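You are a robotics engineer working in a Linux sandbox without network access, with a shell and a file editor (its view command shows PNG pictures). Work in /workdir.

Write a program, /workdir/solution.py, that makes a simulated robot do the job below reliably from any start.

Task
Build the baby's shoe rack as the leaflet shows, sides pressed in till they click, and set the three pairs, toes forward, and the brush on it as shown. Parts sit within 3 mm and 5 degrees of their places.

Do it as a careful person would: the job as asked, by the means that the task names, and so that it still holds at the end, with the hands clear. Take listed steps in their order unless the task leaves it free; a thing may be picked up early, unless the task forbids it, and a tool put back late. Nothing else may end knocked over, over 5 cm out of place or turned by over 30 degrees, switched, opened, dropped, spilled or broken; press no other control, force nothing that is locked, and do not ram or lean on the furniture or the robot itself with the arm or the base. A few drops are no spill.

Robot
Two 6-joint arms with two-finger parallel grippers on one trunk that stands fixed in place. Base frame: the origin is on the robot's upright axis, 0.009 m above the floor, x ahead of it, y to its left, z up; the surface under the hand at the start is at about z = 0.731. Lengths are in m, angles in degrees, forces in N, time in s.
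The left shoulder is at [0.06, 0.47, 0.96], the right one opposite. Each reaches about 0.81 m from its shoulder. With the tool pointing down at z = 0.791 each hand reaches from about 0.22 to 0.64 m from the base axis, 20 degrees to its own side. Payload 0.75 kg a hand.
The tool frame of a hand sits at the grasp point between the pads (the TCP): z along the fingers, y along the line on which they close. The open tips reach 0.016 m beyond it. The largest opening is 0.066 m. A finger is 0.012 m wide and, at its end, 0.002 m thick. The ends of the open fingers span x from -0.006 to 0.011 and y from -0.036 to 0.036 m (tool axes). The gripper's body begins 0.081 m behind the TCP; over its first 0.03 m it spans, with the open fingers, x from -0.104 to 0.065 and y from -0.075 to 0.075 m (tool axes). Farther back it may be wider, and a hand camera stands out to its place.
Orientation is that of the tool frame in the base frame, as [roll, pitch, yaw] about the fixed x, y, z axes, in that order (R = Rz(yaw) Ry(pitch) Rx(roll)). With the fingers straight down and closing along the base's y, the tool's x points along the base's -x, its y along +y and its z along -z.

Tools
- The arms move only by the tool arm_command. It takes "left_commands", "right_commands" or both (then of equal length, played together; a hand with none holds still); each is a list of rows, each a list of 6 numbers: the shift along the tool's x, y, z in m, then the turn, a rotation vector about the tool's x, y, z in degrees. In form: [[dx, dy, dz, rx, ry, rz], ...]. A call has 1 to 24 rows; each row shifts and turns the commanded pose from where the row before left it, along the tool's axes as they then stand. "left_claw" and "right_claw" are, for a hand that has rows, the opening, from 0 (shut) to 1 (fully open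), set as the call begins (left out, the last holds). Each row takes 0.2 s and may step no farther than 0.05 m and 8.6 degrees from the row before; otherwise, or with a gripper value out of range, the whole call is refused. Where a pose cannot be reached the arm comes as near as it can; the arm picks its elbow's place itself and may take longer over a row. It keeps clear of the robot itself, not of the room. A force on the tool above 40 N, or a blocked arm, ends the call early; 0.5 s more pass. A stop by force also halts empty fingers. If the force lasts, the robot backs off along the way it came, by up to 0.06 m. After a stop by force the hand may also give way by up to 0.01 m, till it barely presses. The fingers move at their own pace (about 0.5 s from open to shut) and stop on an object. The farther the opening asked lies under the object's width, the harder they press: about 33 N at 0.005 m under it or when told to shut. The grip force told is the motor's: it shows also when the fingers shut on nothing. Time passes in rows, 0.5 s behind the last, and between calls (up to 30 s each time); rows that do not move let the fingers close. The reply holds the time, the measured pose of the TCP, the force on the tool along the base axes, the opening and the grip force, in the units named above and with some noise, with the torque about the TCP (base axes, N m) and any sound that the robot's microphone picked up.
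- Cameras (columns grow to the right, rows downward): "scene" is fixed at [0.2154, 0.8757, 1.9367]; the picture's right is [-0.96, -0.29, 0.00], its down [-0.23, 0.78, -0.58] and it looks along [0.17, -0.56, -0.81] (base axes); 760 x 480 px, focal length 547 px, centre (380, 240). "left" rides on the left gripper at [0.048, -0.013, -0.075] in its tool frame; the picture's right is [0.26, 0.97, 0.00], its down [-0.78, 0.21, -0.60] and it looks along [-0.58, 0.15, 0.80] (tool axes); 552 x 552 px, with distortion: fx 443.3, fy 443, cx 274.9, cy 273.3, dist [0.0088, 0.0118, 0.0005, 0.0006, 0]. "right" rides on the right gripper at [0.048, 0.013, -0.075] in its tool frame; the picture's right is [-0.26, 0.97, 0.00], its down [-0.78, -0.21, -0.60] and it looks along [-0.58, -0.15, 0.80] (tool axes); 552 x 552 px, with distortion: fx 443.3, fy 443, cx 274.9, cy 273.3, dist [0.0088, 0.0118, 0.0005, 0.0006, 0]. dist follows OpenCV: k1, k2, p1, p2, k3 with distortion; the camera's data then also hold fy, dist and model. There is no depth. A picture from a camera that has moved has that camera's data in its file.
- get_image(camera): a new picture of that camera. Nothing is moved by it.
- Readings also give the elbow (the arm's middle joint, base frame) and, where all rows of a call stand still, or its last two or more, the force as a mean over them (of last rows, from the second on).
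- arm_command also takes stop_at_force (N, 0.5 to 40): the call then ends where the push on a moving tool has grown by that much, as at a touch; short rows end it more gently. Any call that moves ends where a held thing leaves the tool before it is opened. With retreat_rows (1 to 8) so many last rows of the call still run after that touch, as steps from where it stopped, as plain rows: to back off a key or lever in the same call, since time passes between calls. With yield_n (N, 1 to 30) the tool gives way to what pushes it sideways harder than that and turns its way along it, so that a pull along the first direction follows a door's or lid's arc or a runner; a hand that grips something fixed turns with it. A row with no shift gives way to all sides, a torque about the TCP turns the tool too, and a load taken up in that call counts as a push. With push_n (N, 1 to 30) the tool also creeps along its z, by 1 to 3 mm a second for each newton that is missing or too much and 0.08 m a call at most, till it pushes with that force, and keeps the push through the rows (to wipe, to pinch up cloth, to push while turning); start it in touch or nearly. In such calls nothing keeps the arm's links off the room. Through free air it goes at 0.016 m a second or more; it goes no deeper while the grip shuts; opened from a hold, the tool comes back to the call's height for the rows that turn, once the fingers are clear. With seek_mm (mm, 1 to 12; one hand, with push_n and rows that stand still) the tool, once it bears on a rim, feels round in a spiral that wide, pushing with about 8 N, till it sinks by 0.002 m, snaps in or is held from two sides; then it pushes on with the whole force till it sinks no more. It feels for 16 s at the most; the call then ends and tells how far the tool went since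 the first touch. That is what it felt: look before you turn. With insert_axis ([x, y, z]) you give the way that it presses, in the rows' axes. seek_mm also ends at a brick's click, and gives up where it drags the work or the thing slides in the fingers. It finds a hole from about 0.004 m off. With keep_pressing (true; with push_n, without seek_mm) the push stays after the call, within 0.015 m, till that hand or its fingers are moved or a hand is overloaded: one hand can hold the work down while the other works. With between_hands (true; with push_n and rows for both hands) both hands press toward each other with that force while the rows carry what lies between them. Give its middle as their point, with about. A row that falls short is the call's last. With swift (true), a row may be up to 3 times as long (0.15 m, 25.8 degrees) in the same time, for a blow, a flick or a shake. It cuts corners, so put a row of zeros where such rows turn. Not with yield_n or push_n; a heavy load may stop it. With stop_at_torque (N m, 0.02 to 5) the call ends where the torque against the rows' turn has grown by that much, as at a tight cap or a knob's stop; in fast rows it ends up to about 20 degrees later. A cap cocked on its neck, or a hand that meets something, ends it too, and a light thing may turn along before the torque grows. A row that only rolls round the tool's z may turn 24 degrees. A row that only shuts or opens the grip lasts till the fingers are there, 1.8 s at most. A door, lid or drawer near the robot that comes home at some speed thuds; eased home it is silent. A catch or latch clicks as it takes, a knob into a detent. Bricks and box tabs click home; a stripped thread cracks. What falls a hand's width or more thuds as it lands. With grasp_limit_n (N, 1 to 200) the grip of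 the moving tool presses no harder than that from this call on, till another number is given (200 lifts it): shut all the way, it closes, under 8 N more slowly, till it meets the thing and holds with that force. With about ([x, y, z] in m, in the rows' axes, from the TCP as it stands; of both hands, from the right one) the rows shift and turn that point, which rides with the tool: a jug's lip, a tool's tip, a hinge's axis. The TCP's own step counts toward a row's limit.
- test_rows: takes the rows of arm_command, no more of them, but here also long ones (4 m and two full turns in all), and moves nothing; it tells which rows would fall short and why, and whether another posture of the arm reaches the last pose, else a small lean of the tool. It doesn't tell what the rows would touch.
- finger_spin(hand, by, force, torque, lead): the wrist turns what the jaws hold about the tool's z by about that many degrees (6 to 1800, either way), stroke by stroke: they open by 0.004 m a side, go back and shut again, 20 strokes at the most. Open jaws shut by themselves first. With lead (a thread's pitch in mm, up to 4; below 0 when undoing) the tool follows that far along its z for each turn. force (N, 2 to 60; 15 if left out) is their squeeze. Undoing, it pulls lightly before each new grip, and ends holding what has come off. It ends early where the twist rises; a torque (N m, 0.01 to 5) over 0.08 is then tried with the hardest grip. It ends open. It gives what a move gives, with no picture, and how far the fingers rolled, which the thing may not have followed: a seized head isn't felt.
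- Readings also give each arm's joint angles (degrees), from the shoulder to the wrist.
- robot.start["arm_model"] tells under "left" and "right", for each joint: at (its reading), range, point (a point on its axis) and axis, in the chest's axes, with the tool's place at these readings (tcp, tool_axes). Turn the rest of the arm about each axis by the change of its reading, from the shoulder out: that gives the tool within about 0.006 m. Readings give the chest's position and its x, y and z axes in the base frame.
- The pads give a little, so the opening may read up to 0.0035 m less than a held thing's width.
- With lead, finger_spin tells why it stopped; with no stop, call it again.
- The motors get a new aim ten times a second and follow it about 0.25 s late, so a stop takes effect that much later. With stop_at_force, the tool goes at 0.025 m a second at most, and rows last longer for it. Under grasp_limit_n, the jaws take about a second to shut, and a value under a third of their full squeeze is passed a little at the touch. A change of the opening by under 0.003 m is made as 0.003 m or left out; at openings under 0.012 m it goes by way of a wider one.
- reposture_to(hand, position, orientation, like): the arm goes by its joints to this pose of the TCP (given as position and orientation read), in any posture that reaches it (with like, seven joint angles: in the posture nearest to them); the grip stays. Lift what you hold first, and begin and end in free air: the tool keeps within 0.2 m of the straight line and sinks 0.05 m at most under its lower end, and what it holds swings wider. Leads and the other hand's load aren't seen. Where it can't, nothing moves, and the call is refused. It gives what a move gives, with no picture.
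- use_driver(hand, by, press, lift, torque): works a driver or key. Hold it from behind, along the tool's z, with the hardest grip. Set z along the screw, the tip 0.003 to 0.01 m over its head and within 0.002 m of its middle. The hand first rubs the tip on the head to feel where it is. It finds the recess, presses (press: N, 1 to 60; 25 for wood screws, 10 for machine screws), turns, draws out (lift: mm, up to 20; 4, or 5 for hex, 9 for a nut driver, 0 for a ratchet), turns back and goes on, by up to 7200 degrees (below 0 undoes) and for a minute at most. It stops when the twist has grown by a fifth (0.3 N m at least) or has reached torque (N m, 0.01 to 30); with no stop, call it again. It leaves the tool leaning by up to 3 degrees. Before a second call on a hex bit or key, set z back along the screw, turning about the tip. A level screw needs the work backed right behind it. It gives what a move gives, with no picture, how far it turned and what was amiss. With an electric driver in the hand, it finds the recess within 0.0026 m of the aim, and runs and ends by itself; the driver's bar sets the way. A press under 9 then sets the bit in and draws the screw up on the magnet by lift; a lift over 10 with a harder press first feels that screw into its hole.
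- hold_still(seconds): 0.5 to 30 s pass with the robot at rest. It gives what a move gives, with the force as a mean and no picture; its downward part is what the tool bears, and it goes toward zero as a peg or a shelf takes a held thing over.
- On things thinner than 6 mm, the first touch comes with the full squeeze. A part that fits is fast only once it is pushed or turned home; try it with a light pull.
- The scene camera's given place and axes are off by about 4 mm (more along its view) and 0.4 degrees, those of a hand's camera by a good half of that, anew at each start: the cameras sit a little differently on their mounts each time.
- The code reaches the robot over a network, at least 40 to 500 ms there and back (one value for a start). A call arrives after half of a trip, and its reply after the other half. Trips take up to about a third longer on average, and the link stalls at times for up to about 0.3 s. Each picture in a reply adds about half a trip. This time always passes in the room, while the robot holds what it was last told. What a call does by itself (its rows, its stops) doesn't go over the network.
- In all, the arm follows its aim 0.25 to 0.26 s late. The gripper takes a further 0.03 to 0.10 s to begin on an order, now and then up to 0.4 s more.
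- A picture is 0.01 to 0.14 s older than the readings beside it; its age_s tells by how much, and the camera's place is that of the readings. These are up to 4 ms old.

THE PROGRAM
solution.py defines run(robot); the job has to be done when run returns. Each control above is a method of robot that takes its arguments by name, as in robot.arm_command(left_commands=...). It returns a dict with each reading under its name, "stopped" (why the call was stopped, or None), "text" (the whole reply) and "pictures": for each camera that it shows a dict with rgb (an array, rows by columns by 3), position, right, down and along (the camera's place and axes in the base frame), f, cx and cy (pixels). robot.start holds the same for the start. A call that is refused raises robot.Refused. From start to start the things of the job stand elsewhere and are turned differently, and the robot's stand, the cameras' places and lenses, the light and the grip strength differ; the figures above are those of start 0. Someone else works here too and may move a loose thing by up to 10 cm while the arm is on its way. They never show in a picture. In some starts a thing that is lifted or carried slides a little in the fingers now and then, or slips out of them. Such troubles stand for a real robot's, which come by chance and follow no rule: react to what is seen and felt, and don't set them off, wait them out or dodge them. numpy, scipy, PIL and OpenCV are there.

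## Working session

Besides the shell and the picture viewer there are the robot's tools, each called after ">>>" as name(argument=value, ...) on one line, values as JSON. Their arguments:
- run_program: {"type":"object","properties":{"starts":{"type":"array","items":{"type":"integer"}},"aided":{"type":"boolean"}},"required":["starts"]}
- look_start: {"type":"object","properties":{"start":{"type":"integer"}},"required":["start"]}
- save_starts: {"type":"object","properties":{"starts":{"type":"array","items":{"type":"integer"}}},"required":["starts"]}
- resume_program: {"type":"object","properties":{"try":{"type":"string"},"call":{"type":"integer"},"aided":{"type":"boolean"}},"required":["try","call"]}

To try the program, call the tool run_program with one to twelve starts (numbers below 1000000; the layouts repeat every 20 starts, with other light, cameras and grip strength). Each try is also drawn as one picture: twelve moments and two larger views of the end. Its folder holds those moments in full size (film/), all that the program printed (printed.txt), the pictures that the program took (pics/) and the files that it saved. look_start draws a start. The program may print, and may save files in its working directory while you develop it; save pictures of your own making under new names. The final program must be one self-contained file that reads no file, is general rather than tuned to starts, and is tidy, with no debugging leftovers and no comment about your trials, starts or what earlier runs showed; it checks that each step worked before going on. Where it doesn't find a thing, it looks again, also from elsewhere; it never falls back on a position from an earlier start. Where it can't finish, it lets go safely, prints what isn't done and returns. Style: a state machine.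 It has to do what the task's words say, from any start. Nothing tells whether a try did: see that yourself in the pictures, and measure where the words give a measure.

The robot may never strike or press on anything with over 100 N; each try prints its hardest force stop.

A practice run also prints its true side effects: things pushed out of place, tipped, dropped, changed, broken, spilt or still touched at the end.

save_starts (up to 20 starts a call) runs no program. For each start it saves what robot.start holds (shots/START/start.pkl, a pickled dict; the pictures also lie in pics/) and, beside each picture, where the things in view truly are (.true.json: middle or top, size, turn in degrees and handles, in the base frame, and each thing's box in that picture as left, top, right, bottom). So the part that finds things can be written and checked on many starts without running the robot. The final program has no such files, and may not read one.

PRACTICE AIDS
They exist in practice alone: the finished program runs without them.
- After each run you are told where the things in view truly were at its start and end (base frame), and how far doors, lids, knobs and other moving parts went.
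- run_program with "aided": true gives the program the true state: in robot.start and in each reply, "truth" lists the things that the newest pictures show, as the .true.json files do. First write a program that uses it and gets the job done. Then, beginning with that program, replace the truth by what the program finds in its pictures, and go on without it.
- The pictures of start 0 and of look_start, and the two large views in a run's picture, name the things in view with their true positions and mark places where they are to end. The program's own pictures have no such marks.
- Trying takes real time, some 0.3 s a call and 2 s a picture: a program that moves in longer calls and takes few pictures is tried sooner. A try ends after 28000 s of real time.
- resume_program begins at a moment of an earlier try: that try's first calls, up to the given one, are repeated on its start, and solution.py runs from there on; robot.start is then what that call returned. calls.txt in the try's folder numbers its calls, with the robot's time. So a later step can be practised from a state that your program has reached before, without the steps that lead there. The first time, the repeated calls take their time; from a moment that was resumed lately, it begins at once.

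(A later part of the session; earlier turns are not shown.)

```bash
cd /workdir; cat src/75_plan.py
```

```text
# ---------------------------------------------------------------- planning

APPROACH, STANDOFF = 60.0, 120.0
DETOUR = 3.5
MOST_SHIFTS = 6


class Slot:
    """A place on the plinth; `depth` is how far a part runs between others on its way down into it.

    A bar may also enter its notches a little rolled, which keeps the fingers off the tier behind it.
    """

    def __init__(self, shape, x, y, z, depth):
        self.shape, self.depth = shape, depth
        turns = (0, np.pi) if shape in REVERSIBLE else (0,)
        rolls = np.array([0, 4.5, -4.5, 9, -9] if shape in BARS else [0]) * DEG
        self.poses = [shift(x, y, z) @ turn(2, angle) for angle in turns]
        self.entries = [pose @ shift(z=10 + 7 * abs(roll)) @ turn(0, roll) @ shift(z=-10)
                        for roll in rolls for pose in self.poses]

    def nearest(self, pose):
        return max(self.poses, key=lambda goal: goal[:3, 0] @ pose[:3, 0])

    def error(self, pose):
        """How far a pose on the plinth is from this place, in millimetres; 5 degrees count as 3 mm."""
        offset, box = inverse(self.nearest(pose)) @ pose, corners(self.shape.bounds)
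        moved = apply(offset, box) - box
        return max(norm(moved.mean(0)), 0.6 * norm(to_twist(offset)[3:]) / DEG, 0.7 * np.abs(moved[:, 2]).max())


def bar_slots(shape, notches):
    return [Slot(shape, 0, NOTCH_Y[notch], TIER[notch // 4] - 16, 16) for notch in notches]


def pair_slots(paint, x, y, z):
    return [Slot(SHOES[paint, curve], x - 24 * curve, y, z, 15) for curve in (1, -1)]


STEPS = [[Slot(SIDE, x, 0, GROOVE_FLOOR, PLINTH_TOP - GROOVE_FLOOR) for x in (-GROOVE_X, GROOVE_X)],
         bar_slots(SLAT, (0, 1, 2, 4, 5, 6)),
         bar_slots(RAIL, (3, 7)),
         pair_slots(RED, -50, -76.5, TIER[0]) + pair_slots(YELLOW, 50, -76.5, TIER[0]),
         pair_slots(TEAL, -50, 53.5, TIER[1]),
         [Slot(BRUSH, 50, 52, TIER[1], 2)]]


def by_cost(options):
    return sorted(options, key=lambda option: option.cost)


def grasps_of(shape, face, width, top, depth, contacts, most_roll=90, crosswise=False):
    """Ways to hold a part that lies on a face; a contact is (place along the part, place across it, cost).

    The hand may lean along the part. It may also roll round it, which gives more reach: then one
    fingertip bears low on the near face and the other finger on the far upper edge. Once lifted, the
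    part mostly turns square to the fingers.
    """
    grasps, frame = [], inverse(resting(shape, face)) @ turn(2, 90 * DEG * long_axis(shape))
    for (along, across, cost), flip, lean, roll in itertools.product(
            contacts, (0, 180), range(-60, 61, 10), (0, 8, -8, 16, -16, 24, -24, 30, -30, 36, -36, 42, -42)):
        sin, cos = abs(np.sin(roll * DEG)), np.cos(roll * DEG)
        low = max(top - (depth + width * sin) / cos, 1.7 + 6 * sin + 5.1 * cos * abs(np.sin(lean * DEG)))
        overlap = (top - low) * cos - width * sin
        if abs(roll) <= most_roll and overlap > 2:
            gap = width / cos + overlap * max(0, sin / cos - 0.1)
            section = frame @ shift(along, across) @ turn(2, (flip + 90 * crosswise) * DEG)
            rolled = shift(0, -np.sign(roll) * width / 2, low) @ turn(0, roll * DEG) @ shift(y=np.sign(roll) * gap / 2)
            hand = turn(1, (180 + lean) * DEG) @ shift(*-FINGERTIP)
            square = Record(width=width, tool=section @ shift(z=top - overlap) @ hand, cost=cost + (lean / 30) ** 2,
                            face=face, up=frame[:3, 2], roll=0, firm=abs(roll) <= 16 and cost < 3)
            grasp = Record(width=gap, tool=section @ rolled @ hand, cost=square.cost + (abs(roll) / 8) ** 1.5,
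                           face=face, up=square.up, roll=roll, firm=square.firm)
            square.outcomes, grasp.outcomes = [square], [square] if abs(roll) <= 8 else [square, grasp]
            grasps.append(grasp)
    return grasps


@functools.cache
def grasps_for(shape, face):
    """All the ways to hold a part that lies on a face, handiest first."""
    if shape is SIDE:
        across = 27.5 * (2 - face)
        kinds = [(40, 10, 9, [(-30, across, 0), (-62, across, 3)], 8)] if face else \
            [(10, 95, 23, [(34, 0, 0), (16, 0, 1), (55, 0, 1.5)], 0)]
    elif shape is SLAT:
        kinds = [(16, 16, 9, [(x, 0, abs(x) / 20) for x in (0, 30, -30, 65, -65, 92, -92, 118, -118)])]
    elif shape is RAIL:
        kinds = [(*((16, 32), (32, 16))[face % 2], 10, [(x, 0, abs(x) / 15) for x in (0, 25, -25, 55, -55, 90, -90)])]
    elif shape is BRUSH:
        deep = ((22, 26, 8), (26, 22, 11), (22, 26, 21), (26, 22, 11))[face]
        shallow = ((22, 26, 5.5), (26, 22, 4.4), (20, 26, 5.5), (26, 22, 4.4))[face]
        kinds = [(*size, [(y, 0, cost + abs(y) / 16) for y in (0, 16, -16, 32, -32)])
                 for size, cost in ((deep, 0), (shallow, 8))]
    elif face % 2:
        kinds = [(19, 37, 21, [(-25, 4.5 * (2 - face), 0)], 16)]
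    elif face:
        kinds = [(30, 28, 13, [(along, 0, 0) for along in (27, 38)], 16)]
    else:
        kinds = [(28.5, 24, 13, [(12, 0, 0), (27, 0, 1), (38, 0, 3)], 16), (35, 16, 8, [(-21, 0, 6)], 8),
                 (4.5, 29, 11, [(25, across, 4) for across in (12.5, -12.5)])]
    return by_cost(grasp for kind in kinds for grasp in grasps_of(shape, face, *kind))


@functools.cache
def touches_for(shape, face):
    """All the ways to set the shut fingertips on top of a bar that lies on a face."""
    frame, touches = inverse(resting(shape, face)) @ turn(2, 90 * DEG * long_axis(shape)), []
    top = apply(inverse(frame), corners(shape.bounds))[:, 2].max()
    for along, across, flip, lean, roll in itertools.product(
            (0, 45, -45, 85, -85), (0, 3, -3), (0, 180), range(-45, 46, 15), (0, 16, -16, 30, -30)):
        spot = shift(along, across, top + abs(lean) / 12) @ turn(2, flip * DEG) @ turn(0, roll * DEG)
        touch = Record(width=0, tool=frame @ spot @ turn(1, (180 + lean) * DEG) @ shift(*-FINGERTIP), up=frame[:3, 2],
                       cost=abs(along) / 100 + abs(across) / 2 + (lean / 30) ** 2 + abs(roll) / 20)
        touch.outcomes = [touch]
        touches.append(touch)
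    return by_cost(touches)


# Round one of a side's teeth, with the fingertips on the floors of the notches: this can't slip in a push.
TOOTH_GRASPS = by_cost(grasps_of(SIDE, 0, 15, 95, 6, [(36, 0, 0)], 0, True))


def stance(arm, pose, grasp, obstacles, height=APPROACH):
    """What it costs an arm to take or leave a part in a pose, how far to open and the way off; None if it can't."""
    tool, solve = pose @ grasp.tool, arm.tool.solver()
    low, top = solve(tool), pose[:3, :3] @ grasp.up
    way = UP if top[2] > 0.98 else top
    high = None if low is None else solve(shift(*height * way) @ tool)
    if high is None or np.abs(high - low).max() > 45 * DEG:
        return None
    fingers, body = clearance(arm, low, grasp.width + 4, obstacles)
    if fingers < 1.5 or body < 4:
        return None
    margin, play = max((min(play, 4, 1.3 * clearance(arm, low, grasp.width + 2 * play, obstacles)[0]), play)
                       for play in (2, 3, 4.5, 7))
    fingers, above = np.min([clearance(arm, q, grasp.width + 2 * play, obstacles) for q in ((low + high) / 2, high)], 0)
    if fingers < 2 or above < 4:
        return None
    body = min(body, *clearance(arm, high, OPEN, obstacles))
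    strain = (max(0, 45 - high[2] / DEG, 60 - low[2] / DEG) / 22) ** 2 + max(0, 25 - min(low[4], high[4]) / DEG) / 15
    return Record(arm=arm, grasp=grasp, pose=pose, play=play, gap=grasp.width + 2 * play, way=way, height=height, q=low,
                  cost=grasp.cost / 2 + 0.6 * (4 - margin) + max(0, 20 - body) / 10 + strain + 8 * norm(way - top))


def stances(room, poses, grasps, obstacles, slack=2.5, limit=np.inf):
    """The stances that cost at most `slack` more than the cheapest, in the order of their cost."""
    found = []
    for grasp, arm, pose in itertools.product(grasps, room.arms, poses):
        if grasp.cost / 2 > limit:
            break
        option = stance(arm, pose, grasp, obstacles)
        if option:
            found.append(option)
            limit = min(limit, option.cost + slack)
    return by_cost(option for option in found if option.cost <= limit)


def takes_of(room, part):
    """The ways to take a part, or the way in which it is held."""
    arm = room.holder_of(part)
    if arm:
        hold = Record(width=arm.grasp.width, tool=inverse(part.local), cost=0, firm=arm.grasp.firm, up=arm.grasp.up)
        hold.outcomes = [hold]
        return [Record(arm=arm, cost=0, grasp=hold)]
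    grasps = [copy.copy(grasp) for grasp in grasps_for(part.shape, part.face)]
    for grasp in grasps:
        grasp.cost += 3 * sum(norm(grasp.tool[:3, 2] - failed.tool[:3, 2]) < 0.1 for failed in part.failed_grasps)
    return stances(room, [part.pose], by_cost(grasps), room.obstacles([part]))


def best_pair(firsts, poses, obstacles, limit=np.inf):
    """The cheapest (cost, first, second) that joins a stance to one with the same hold in one of the poses."""
    best = (limit, None, None)
    for first in firsts:
        square, *others = first.grasp.outcomes
        for pose in poses if first.cost + square.cost / 2 < best[0] else ():
            second = stance(first.arm, pose, square, obstacles)
            if second and first.cost + second.cost < best[0] \
                    and all(stance(first.arm, pose, grasp, obstacles) for grasp in others):
                best = (first.cost + second.cost, first, second)
    return best


def resting_spots(room, part, on_rack):
    """Yields free places where a part can wait: on the table, or also on the plinth or a tier."""
    filled = sum(other.slot is not None for other in room.pieces)
    plinth, uniform = room.plinth.pose, room.random.uniform
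    others = Obstacles(room.solids([part]))
    rest = resting(part.shape, part.face)
    outline = apply(rest, skin(part.shape))
    outline[:, 2] = np.maximum(outline[:, 2], 14)
    for attempt in range(4000):
        flip = turn(2, np.pi * room.random.integers(2))
        if on_rack and attempt % 3 == 0 and filled < 2:
            pose = plinth @ shift(uniform(-50, 50), 0, PLINTH_TOP) @ turn(2, uniform(-90, 90) * DEG) @ flip
            room_needed = 12
        elif on_rack and attempt % 3 == 0 and filled >= 10:
            y, z = ((-80, TIER[0]), (50, TIER[1]))[attempt % 2]
            pose, room_needed = plinth @ shift(uniform(-85, 85), y, z) @ turn(2, uniform(-35, 35) * DEG) @ flip, 3
        else:
            pose = shift(uniform(250, 680), uniform(-600, 640)) @ turn(2, uniform(0, np.pi)) @ flip
            room_needed = 12 if room.inland(apply(pose, outline)).min() > 25 else np.inf
        if others.distance(apply(pose, outline)).min() > room_needed:
            yield pose @ rest


def move_of(kind, part, cost, take, leave, slot=None):
    return Record(kind=kind, part=part, cost=cost, take=take, leave=leave, slot=slot)


def plan_move(room, part, slot):
    """The move that brings a part to a slot, or to a spot from which it can be brought there, if any."""
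    obstacles, takes = room.obstacles([part]), takes_of(room, part)
    goals = [room.plinth.pose @ pose for pose in slot.entries]
    cost, take, leave = best_pair([take for take in takes if take.grasp.firm], goals, obstacles)
    move = take and move_of("carry", part, cost, take, leave, slot)
    if takes and cost > DETOUR + takes[0].cost:
        leaves = stances(room, goals, [grasp for grasp in grasps_for(part.shape, 0)
                                       if grasp.firm and not grasp.roll], obstacles)
        for spot in itertools.islice(resting_spots(room, part, True), 150 if leaves else 0):
            usable = [take for take in takes[:40] if take.grasp.firm or spot[2, 3] < 20]
            there, take, leave = best_pair(usable, [spot], obstacles, cost - DETOUR - leaves[0].cost)
            if take:
                onward, final, _ = best_pair(leaves[:40], [spot], obstacles, cost - DETOUR - there)
                if final:
                    cost = there + onward + DETOUR
                    move = move_of("carry", part, cost, take, leave)
    return move


def hand_skin(tool, gap):
    """Centres and radii of spheres round a hand."""
    fingers = np.vstack(finger_points(FINGER_SKIN[::2], gap))
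    return apply(tool, np.vstack([GRIPPER[:, :3], fingers])), np.r_[GRIPPER[:, 3], np.full(len(fingers), 2)]


def arms_apart(*meeting):
    """The least room between the arms in two stances, truly and by their readings."""
    return min(between(*(how.arm.spheres(how.q) for how in meeting)),
               between(*(hand_skin(shift(*SHOULDER[how.arm.hand]) @ links(how.q)[6], how.gap) for how in meeting)))


def meetings(room, part, giver, hold, grasp):
    """Yields (cost, giver's stance, taker's stance) for places over the table where the hands can meet."""
    obstacles, outline, random = room.obstacles([part]), skin(part.shape), room.random
    facing = Rotation.align_vectors([[0.3, -giver.sign, -1], [0.3, giver.sign, -1]],
                                    [hold.tool[:3, 2], grasp.tool[:3, 2]])[0]
    turns = Rotation.from_rotvec(random.normal(0, [0.2, 0.3, 0.5], (40, 3))) * facing
    for pose in stack_poses(random.uniform([300, -260, 70], [540, 260, 260], (40, 3)), turns):
        give = stance(giver, pose, hold, obstacles, STANDOFF)
        get = give and stance(room.other(giver), pose, grasp, obstacles, STANDOFF)
        points = apply(pose, outline)
        if get and obstacles.distance(points).min() > 30 and room.inland(points).mean() > 110 \
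                and arms_apart(give, get) > 16:
            yield give.cost + get.cost + pose[2, 3] / 150 + 2 * abs(give.way[2] - get.way[2]), give, get


def plan_hand_over(room, part):
    """The move that passes an overturned part to the other hand, which holds it a quarter turn nearer upright."""
    grasps = [grasp for face in ((1, 3) if part.face == 2 else (0,)) for grasp in grasps_for(part.shape, face)
              if not grasp.roll and grasp.width > 5]
    pairs = sorted(itertools.product(takes_of(room, part)[:80], grasps), key=lambda pair: pair[0].cost + pair[1].cost / 2)
    pairs = ((take, grasp) for take, grasp in pairs
             if between(*(hand_skin(each.tool, each.width + 24) for each in (take.grasp.outcomes[0], grasp))) > 24)
    move = None
    for count, (take, grasp) in enumerate(itertools.islice(pairs, 300)):
        for cost, give, get in meetings(room, part, take.arm, take.grasp.outcomes[0], grasp):
            if not move or take.cost + cost < move.cost:
                move = move_of("hand_over", part, take.cost + cost, take, give)
                move.get = get
        if move and count > 40:
            break
    return move


def future_obstacles(room, part):
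    """The obstacles with the rack as it will stand when a part's turn has come."""
    last = max(i for i, step in enumerate(STEPS) if any(slot.shape is part.shape for slot in step))
    return room.obstacles([part], [(slot.shape.solids, room.plinth.pose @ slot.poses[0])
                                   for step in STEPS[:last + 1] for slot in step])


def effort(room, part, pose, obstacles, limit=np.inf):
    """What it costs at least to take a part from a pose."""
    grasps = grasps_for(part.shape, part.face)
    return min((take.cost for take in stances(room, [pose], grasps, obstacles, 0, limit)), default=np.inf)


def gets_walled_in(room, part):
    later = effort(room, part, part.pose, future_obstacles(room, part))
    return later > 1.5 and later > effort(room, part, part.pose, room.obstacles([part])) + 1.2


def plan_parking(room, part):
    """The move that brings a part to a spot on the table where it will be easy to take, if any."""
    obstacles, later, takes = room.obstacles([part]), future_obstacles(room, part), takes_of(room, part)
    cost, move = np.inf, None
    for spot in itertools.islice(resting_spots(room, part, False), 200 if takes else 0):
        there, take, leave = best_pair(takes[:40], [spot], obstacles, cost)
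        onward = 2 * effort(room, part, spot, later, min(3, (cost - there) / 2)) if take else np.inf
        if there + onward < cost:
            cost = there + onward
            move = move_of("carry", part, cost, take, leave)
    return move


def plan_drag(room, part):
    """The move that draws a part over the table, under the fingertips, to where it is easier to take, if any.

    Drawn straight across its length, a narrow part would tip over.
    """
    obstacles, later = room.obstacles([part]), future_obstacles(room, part)
    touches = stances(room, [part.pose], touches_for(part.shape, part.face), obstacles)[:60]
    others, outline = Obstacles(room.solids([part])[1:]), apply(part.pose, skin(part.shape))
    near, brink = min(6, others.distance(outline).min() - 1), min(25, room.inland(outline).min())
    now = min(12, effort(room, part, part.pose, later))
    cost, move = np.inf, None
    for length, slant in itertools.product((40, 70, 100), np.arange(15, 360, 15) * DEG) if touches else ():
        way = length * unit(turn(2, slant)[:3, :3] @ part.pose[:3, long_axis(part.shape)] * [1, 1, 0])
        swept = np.vstack([outline + share * way for share in np.linspace(0.15, 1, 7)])
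        if others.distance(swept).min() > near and room.inland(swept).min() >= brink:
            there, take, leave = best_pair(touches, [shift(*way) @ part.pose], obstacles)
            smooth = take and np.abs(take.q - leave.q).max() < 45 * DEG
            onward = effort(room, part, leave.pose, later, now - 1) if smooth else np.inf
            total = there / 2 + onward + length / 100 + 5 * np.sin(slant) ** 4
            if total < cost:
                cost, move = total, move_of("drag", part, total, take, leave)
    return move


def over_plinth(room, part):
    points = apply(part.relative(room.plinth)[0], skin(part.shape))
    return ((np.abs(points[:, :2]) < PLINTH.bounds[3:5] - 4).all(1) & (points[:, 2] > 20)).any()


def astray(room, part):
    """Whether a loose part is overturned, lies on something or is in the way of the rack."""
    return part.pose[2, 2] < 0.998 or part.pose[2, 3] > 9 or over_plinth(room, part)


def ways_to_free(room, part):
    """Yields what might be done for a part that can't be brought on from where it lies."""
    yield plan_parking(room, part)
    if not takes_of(room, part):
        outline = apply(part.pose, skin(part.shape))
        near = [other for other in room.pieces if other is not part and not other.slot and other.moves < MOST_SHIFTS
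                and Obstacles([(other.shape.solids, other.pose)]).distance(outline).min() < 60]
        for other in near:
            if effort(room, part, part.pose, room.obstacles([part, other])) < np.inf:
                yield plan_parking(room, other)
        if part.shape in BARS:
            yield plan_drag(room, part)
        for other in near:
            yield plan_parking(room, other)


def moves_toward(room, slots):
    """Yields what might be done next toward filling the slots, most urgent first; None where it can't."""
    loose = [part for part in room.pieces if not part.slot]
    due = [part for part in loose if any(slot.shape is part.shape for slot in slots)]
    middle = np.mean([part.home for part in due], 0)
    slots = sorted(slots, key=lambda slot: -norm((room.plinth.pose @ slot.poses[0])[:3, 3] - middle))
    held = [arm.held for arm in room.arms if arm.held]
    for part in held or sorted((part for part in loose if astray(room, part)), key=lambda part: -part.pose[2, 3]):
        here = part.relative(room.plinth)[0]
        if held and part.setbacks > 1:
            yield plan_parking(room, part)
        if part.face:
            yield plan_hand_over(room, part)
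        for slot in sorted(slots, key=lambda slot: min(slot.error(here), 15)):
            if slot.shape is part.shape and not part.face:
                yield plan_move(room, part, slot)
        if held or part.moves < MOST_SHIFTS:
            yield from ways_to_free(room, part)
    if held:
        return
    for part in loose:
        if part.shape is not SIDE and part.moves < MOST_SHIFTS and gets_walled_in(room, part):
            yield plan_parking(room, part)
    for slot in slots:
        moves = [plan_move(room, part, slot) for part in due if part.shape is slot.shape and not part.face]
        yield min(filter(None, moves), key=lambda move: move.cost, default=None)
    for part in due:
        if part.moves < MOST_SHIFTS:
            yield from ways_to_free(room, part)
```

```bash
cd /workdir; cat src/80_skills.py; cat dev/harness.py dev/run_dev.py dev/run_slip.py
```

```text
# ------------------------------------------------------------------ skills

SETTLING = spread(0.5, 1, 0.5, 1.5, 1, 1.5)


def rise(arm, height=APPROACH, way=UP):
    """Draws the hand off in a straight line, as far as the arm can."""
    start, solve = arm.tool.frames(arm.target)[6], arm.tool.solver(DEG)
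    path = [solve(shift(*share * height * way) @ start) for share in (0.04, 0.12, 0.25, 0.45, 0.7, 1)]
    arm.follow([arm.target] + [q for q in path if q is not None])


def confirm(arm, part):
    """Makes sure with the hand's camera that a part lies where it is thought to."""
    arm.room.observe(arm.camera)
    if part.misses or part.scatter(arm.tool) > 3:
        raise Trouble(f"the {part.shape.name} isn't where it was")


def hover(part, how):
    """Brings the hand over a part; the robot's aim drifts with every row, so it is set afresh here."""
    arm = how.arm
    clear_way(how)
    travel(arm, arm.joints(shift(*how.height * how.way) @ part.pose @ how.grasp.tool), how.gap)
    arm.reposture(arm.target)
    confirm(arm, part)


def draw_along(part, how, way):
    """Sets the shut fingertips on a part and draws it over the table."""
    arm, tool = how.arm, part.pose @ how.grasp.tool
    arm.glide(shift(z=12) @ tool, gap=0, pause=0)
    arm.home_in(shift(z=8) @ tool, [FINGERTIP], 1.2)
    arm.glide(tool, 3, pause=0)
    for push in range(3, 16, 3):
        arm.follow([arm.target], push=push, pause=2)
        if arm.force[2] > 6:
            break
    note("drag", push, arm.force, fmt(to_twist(inverse(tool) @ arm.tool.pose)))
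    arm.glide(shift(*way) @ tool, 5, push=push)
    note("drag", arm.force, fmt(to_twist(inverse(shift(*way) @ tool) @ arm.tool.pose)))
    arm.follow([arm.tool.q], pause=0)
    part.settle(None, shift(*way) @ part.pose, LYING * [8, 8, 1, 1, 1, 8])
    rise(arm)


def take(part, how):
    """Comes down round a part and shuts the fingers on it."""
    arm, tool = how.arm, part.pose @ how.grasp.tool
    tips = apply(tool, np.vstack(finger_points(FINGER_HULL[:4], how.gap)))
    over = (apply(part.pose, corners(part.shape.bounds)) @ how.way).max() - (tips @ how.way).min() + 6
    arm.glide(shift(*(over + 4) * how.way) @ tool, pause=0)
    miss = arm.home_in(shift(*over * how.way) @ tool, corners([-15, 0, 16, 20, 0, 16]), 0.3 + how.play / 6)
    confirm(arm, part)
    arm.glide(tool, 5, pause=2)
    note("take", "hover miss", miss[0], "at grasp", fmt(to_twist(inverse(part.pose @ how.grasp.tool) @ arm.tool.pose)), arm.force)
    if (arm.tool.pose - tool)[:3, 3] @ how.way > 4.5:
        raise Trouble(f"the fingers don't get round the {part.shape.name}")
    clasp(arm, part, how.grasp)


def clasp(arm, part, grasp):
    part.attach(arm.tool)
    part.nominal = shift(y=-apply(part.local @ grasp.tool, FINGERTIP)[1]) @ part.nominal
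    part.blur(SETTLING)
    arm.held, arm.grasp = part, grasp
    arm.glimpse.put(part, np.eye(4), 2 * part.shape.error + spread(0.3, 0.3, 0.7, 0.5, 0.3, 0.1))
    arm.grip(0, 5)
    note("closed", arm.gap, "of", grasp.width)
    watch_load(arm, [] if grasp.roll else [arm.camera], 0)
    part.blur(SETTLING * [1, 0.3, 1, 1, 1, 0.3])


def lift(arm):
    """Lifts what was taken; the opening tells whether it has turned square to the fingers."""
    part, grasp, square = arm.held, arm.grasp, arm.grasp.outcomes[0]
    rise(arm)
    if grasp.roll and (abs(grasp.roll) <= 8 or arm.gap < 0.47 * (grasp.width + square.width)):
        arm.grasp = square
        part.put(arm.tool, part.local @ grasp.tool @ inverse(square.tool), SETTLING * [4, 1, 4, 2, 1, 1.5])


def pass_on(part, give, get):
    """Takes a part out of the other hand, which draws off; if that fails, the empty hand draws off instead."""
    keeper, leaver = give, get
    get.gap = min(get.grasp.width + 22, OPEN)
    try:
        take(part, get)
        keeper, leaver = get, give
    finally:
        part.attach(keeper.arm.tool)
        part.face, leaver.arm.held = keeper.arm.grasp.face, None
        leaver.arm.grip(leaver.grasp.width + 22, 4)
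        rise(leaver.arm, STANDOFF, leaver.way)


def check_hold(arm):
    if not arm.holds():
        raise Trouble(f"the {arm.hand} hand doesn't hold the {arm.held.shape.name}")


def watch_load(arm, cameras, slide=1.0):
    """Looks at the held part, which may have slid in the fingers."""
    check_hold(arm)
    arm.held.blur(slide * spread(2, 0.1, 2, 0.2, 2, 0.2))
    for camera in cameras:
        arm.room.observe(camera)
    note("in hand", fmt(to_twist(arm.grasp.tool @ arm.held.local)), arm.held.scatter(arm.tool), "gap", arm.gap)


def foot_of(shape):
    return corners(shape.bounds * [0.85, 0.95, 0, 0.85, 0.95, 0])


def stray(room, part, goal):
    """How far a part lies to the side of a pose on the plinth."""
    foot = foot_of(part.shape)
    return norm((apply(part.relative(room.plinth)[0], foot) - apply(goal, foot))[:, :2]).max()


def hold_over(arm, goal, height, tolerance):
    """Brings the held part right above a pose on the plinth, until the cameras agree that it is there."""
    room, part = arm.room, arm.held
    for _ in range(3):
        tool = shift(z=height) @ room.plinth.pose @ goal @ inverse(part.local)
        arm.glide(shift(z=4) @ tool, pause=0)
        arm.home_in(tool, apply(part.local, foot_of(part.shape)), tolerance)
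        watch_load(arm, [arm.camera, room.other(arm).camera], 0.2)
        note("over", stray(room, part, goal))
        if stray(room, part, goal) < tolerance + 0.7:
            break


def lower(arm, pose):
    """Lowers the held part to a pose in short steps; False if it catches."""
    tool, touch = pose @ inverse(arm.held.local), 6.5 if arm.held.shape in GUIDED else 4.5

    def height():
        return apply(arm.tool.pose, FINGERTIP)[2] - apply(tool, FINGERTIP)[2]

    aim = height()
    while 1 < height() < aim + 14 and norm(arm.force * [0.7, 0.7, 1]) < touch:
        aim -= np.clip(height() + 1, 2, 4)
        arm.glide(shift(z=aim) @ tool, 3, pause=2)
    note("lowered", height(), fmt(to_twist(inverse(pose) @ arm.held.pose)), arm.force)
    return height() < 2.5


def put_down(arm, goal, depth, tolerance):
    """Sets the held part into a pose on the plinth, starting over if it catches or lands beside it."""
    room, part, aim = arm.room, arm.held, goal
    for attempt in range(4):
        hold_over(arm, aim, depth + 3, max(0.7, tolerance / 3))
        if lower(arm, room.plinth.pose @ aim) and stray(room, part, goal) < tolerance + 0.4 * attempt:
            return
        aim = shift(*np.clip(0.6 * (goal - part.relative(room.plinth)[0])[:2, 3], -1, 1)) @ aim
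        rise(arm, depth + 18)
        inspect(room, part, 0.5, room.plinth, most=1)
    raise Trouble(f"the {part.shape.name} doesn't go into its place")


def press(arm):
    """Pushes straight down, harder and harder, until something clicks or the fingers slip."""
    room, force, q, level = arm.room, 10, arm.tool.q, arm.tool.pose[2, 3]
    for _ in range(12):
        if room.clicked or arm.force[2] > 34 or norm(arm.force) > 36 or arm.tool.pose[2, 3] < level - 9:
            break
        arm.follow([q] * 2, push=force, pause=2)
        force += min(5, 37 - norm(arm.force))
    note("press", room.clicked, force, arm.force, arm.tool.pose[2, 3] - level)
    arm.follow([arm.tool.q], pause=2)
    room.plinth.blur(LYING * [0.5, 0.5, 0, 0, 0, 0.15])


def let_go(arm, gap):
    """Opens the fingers and draws them off upward."""
    part = arm.held
    part.attach(arm.room.plinth if over_plinth(arm.room, part) else None)
    part.blur(spread(1, 1, 2, 2, 2, 1) * (1 if arm.grasp.firm else 3))
    arm.held = None
    arm.grip(gap, 4)
    rise(arm)


# ---- development harness
import pickle, time, traceback, os, re
np.set_printoptions(suppress=True, linewidth=200, precision=2)
def fmt(x): return np.r_[x[:3], np.degrees(x[3:])].round(2)
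class Recorder:
    def __init__(s, robot):
        s.robot, s.start, s.Refused, s.log, s.base, s.t = robot, robot.start, robot.Refused, [], 0, 0
    def __getattr__(s, name):
        def call(**k):
            r = getattr(s.robot, name)(**k); s.t = r.get('t', s.t)
            s.log.append((name, k, {**r, 'pictures': {c: {a: b for a, b in p.items() if a != 'rgb'} for c, p in r['pictures'].items()}}))
            extra = {a: b for a, b in r.items() if not a.startswith(('left_', 'right_', 'chest', 'left joints', 'right joints')) and a not in ('t', 'text', 'pictures', 'truth', 'stops so far') and b}
            if extra: note('EXTRA', extra)
            return r
        return call
REC = [None]
def note(*a):
    r = REC[0]
    if r: open('notes.txt', 'a').write(f'[{r.base + len(r.log)}] ' + re.sub(' +', ' ', ' '.join(f'{x:.2f}' if isinstance(x, float) else str(x).replace('\n', '') for x in a)) + '\n')
    else: print(*a)
def wrap(cls, name, after):
    f = getattr(cls, name)
    def g(*a, **k):
        r = f(*a, **k); after(r, *a, **k); return r
    setattr(cls, name, g)
def _obs(view, room, camera, *a, **k):
    im = np.uint8(view.rgb[:, :, ::-1] * (0.75 + 0.25 * view.clear[..., None])).copy(); s = ''
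    for p, f in view.fits.items():
        if f:
            if f.count > 5: s += f' {p.shape.name[:2]}{room.parts.index(p)}{"" if f.good else "!"}:{f.share:.2f}/{f.count:.0f}/{f.surprise:.1f}'
            for q, h in zip(f.edges.pixel, f.hit): cv2.circle(im, (int(q[0] + .5), int(q[1] + .5)), 1, (255, 0, 0) if h else (0, 0, 255), -1)
    note('  view', camera.name[0], s)
    if REC[0]: cv2.imwrite(f'v{REC[0].base + len(REC[0].log):04d}.jpg', im, [1, 88])
wrap(Room, 'observe', _obs)
View.__getstate__ = lambda s: {**s.__dict__, 'rgb': np.uint8(s.rgb), 'chances': None, 'fits': {}} if PICKLING else s.__dict__
PICKLING = False
class Pick(pickle.Pickler):
    def persistent_id(s, o):
        if isinstance(o, Recorder): return 'robot'
        if isinstance(o, Slot): return [f'STEPS[{i}][{j}]' for i, s in enumerate(STEPS) for j, q in enumerate(s) if q is o][0]
        if isinstance(o, ShoeShape): return f'SHOES[{o.paint},{o.curve}]'
        if isinstance(o, BoxShape): return ([k for k, v in globals().items() if v is o] + ['PLINTH'])[0]
        if isinstance(o, type) and globals().get(o.__name__) is o and o.__name__ != 'Rotation': return o.__name__
def save_job(job, name):
    global PICKLING
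    PICKLING = True
    with open(name, 'wb') as f: Pick(f).dump(job)
    PICKLING = False
def load_job(name, robot):
    class U(pickle.Unpickler):
        def persistent_load(s, k): return robot if k == 'robot' else eval(k)
    return U(open(name, 'rb')).load()
def gdesc(g):
    t = g.tool; return f'lean{np.degrees(np.arctan2(t[2, 0], -t[2, 2])):.0f} roll{np.degrees(np.arcsin(t[2, 1])):.0f} at{apply(t, FINGERTIP).round()}'
def fake_table(R):
    P = R.plinth.pose if R.plinth.pose[0, 1] > 0 else R.plinth.pose @ turn(2, np.pi); p = apply(inverse(P), np.dstack([MAP, 0 * MAP[..., 0]]))
    R.table = np.float32(np.maximum(0, np.min([p[..., 1] + 165, 500 - p[..., 1], 620 - np.abs(p[..., 0])], 0)))
def upgrade(job):
    R = job.room
    for k, v in dict(moves=0, troubles=0, searches=0).items(): job.__dict__.setdefault(k, v)
    for k, v in dict(pieces=R.parts[3:], clicked=False).items(): R.__dict__.setdefault(k, v)
    for p in R.parts:
        for k, v in dict(redos=0, misses=0, face=0, setbacks=0, moves=0, failed_grasps=[], home=p.pose[:3, 3]).items(): p.__dict__.setdefault(k, v)
    for a in R.arms:
        for k, v in dict(synced=True, grasp=None).items(): a.__dict__.setdefault(k, v)
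        if not hasattr(a, 'glimpse'): a.glimpse = Frame(R.belief, None, np.eye(4), np.zeros(6)); a.commanded = links(a.aim)[6]; a.bias = np.zeros(6); a.lessons = 0
    job.troubles = 0; job.comeback = 'choose'
    if not hasattr(R, 'table'): fake_table(R)
    R.rack = PLINTH
    if len(R.built()) > 1: R.fill(R.built()[1].slot, R.built()[1])
_home = Arm.home_in
def _h(arm, *a, **k):
    n = len(REC[0].log); m = _home(arm, *a, **k); note('  home', len(REC[0].log) - n, float(norm(m * [1, 1, .4]).max()), 'q2', round(np.degrees(arm.tool.q[2]))); return m
Arm.home_in = _h
def run(robot):
    rec = REC[0] = Recorder(robot)
    try:
        if RESUME:
            job, state = load_job('/workdir/runs/' + RESUME, rec), "choose"
            rec.base = int(RESUME[-8:-4]); upgrade(job)
        else: job, state = Job(rec), "start"
        n = 0
        while state:
            if state == "choose":
                save_job(job, f'job{rec.base + len(rec.log):04d}.pkl'); n += 1
                if n > MOVES: break
            last = state
            try: state = getattr(job, state)()
            except Trouble as t:
                note('TROUBLE', state, t); state = job.after_trouble(state)
                if job.troubles >= 22: state = None
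            if last == 'choose' and state in ('approach', 'carry', 'hand_over'):
                m = job.move; g = m.take.grasp
                note('==', m.kind, f't={rec.t:.0f} cpu={time.process_time():.0f}', m.part.shape.name, job.room.parts.index(m.part), m.take.arm.hand, gdesc(g), 'cost', m.cost, 'from', m.part.pose[:3, 3].round(), 'SLOT' if m.slot else 'to', (m.goal if m.slot else m.leave.pose)[:3, 3].round())
            elif state in ('survey', 'search', 'give_back', 'seat', 'review', 'unload'): note('==', state, f't={rec.t:.0f}')
        print('placed', sum(bool(p.slot) for p in job.room.pieces), 'moves', sum(p.moves for p in job.room.pieces), 'troubles', job.troubles)
        save_job(job, 'end.pkl'); rec.get_image(camera='scene')
    except Exception: print(traceback.format_exc()[-200:]); note(traceback.format_exc()[-900:])
    finally:
        pickle.dump(rec.log, open('log.pkl', 'wb'))
def run(robot):
    rec = REC[0] = Recorder(robot)
    try:
        if RESUME:
            job, state = load_job('/workdir/runs/' + RESUME, rec), "choose"
            rec.base = int(RESUME[-8:-4]); upgrade(job)
        else: job, state = Job(rec), "start"
        n = 0
        while state:
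            if state == "choose":
                save_job(job, f'job{rec.base + len(rec.log):04d}.pkl'); n += 1
                if n > MOVES: break
            last = state
            try: state = getattr(job, state)()
            except Trouble as t:
                note('TROUBLE', state, t); state = job.after_trouble(state)
                if job.troubles >= 22: state = None
            if last == 'choose' and state in ('approach', 'carry', 'hand_over'):
                m = job.move; g = m.take.grasp
                note('==', m.kind, f't={rec.t:.0f} cpu={time.process_time():.0f}', m.part.shape.name, job.room.parts.index(m.part), m.take.arm.hand, gdesc(g), 'cost', m.cost, 'from', m.part.pose[:3, 3].round(), 'SLOT' if m.slot else 'to', (m.goal if m.slot else m.leave.pose)[:3, 3].round())
            elif state in ('survey', 'search', 'give_back', 'seat', 'review', 'unload'): note('==', state, f't={rec.t:.0f}')
        print('placed', sum(bool(p.slot) for p in job.room.pieces), 'moves', sum(p.moves for p in job.room.pieces), 'troubles', job.troubles)
        save_job(job, 'end.pkl'); rec.get_image(camera='scene')
    except Exception: print(traceback.format_exc()[-200:]); note(traceback.format_exc()[-900:])
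    finally:
        pickle.dump(rec.log, open('log.pkl', 'wb'))

_send = Arm.send; RNG = []
def _s(arm, aims, gap, **k):
    names = [f.name for f in traceback.extract_stack(limit=5)]
    if not RNG: RNG.append(np.random.default_rng(int(time.time() * 1000) % 10 ** 9))
    if arm.held and 'travel' in names and 'carry' in names and RNG[0].random() < 0.3 and arm.held.moves < 3:
        path = np.vstack([np.linspace(a, b, int(norm(b - a) / (4 * DEG)) + 2)[1:] for a, b in zip([arm.aim] + aims, aims)])
        n = RNG[0].integers(1, len(path)); _send(arm, list(path[:n]), None); note('== DROP', arm.held.shape.name, arm.held.pose[:3, 3].round())
        _send(arm, list(path[n:n + 2]) + [path[n:n + 2][-1]] * 2, arm.gap + 12); arm.restart(arm.tool.q, False); raise Trouble('dropped')
    _send(arm, aims, gap, **k)
Arm.send = _s
```

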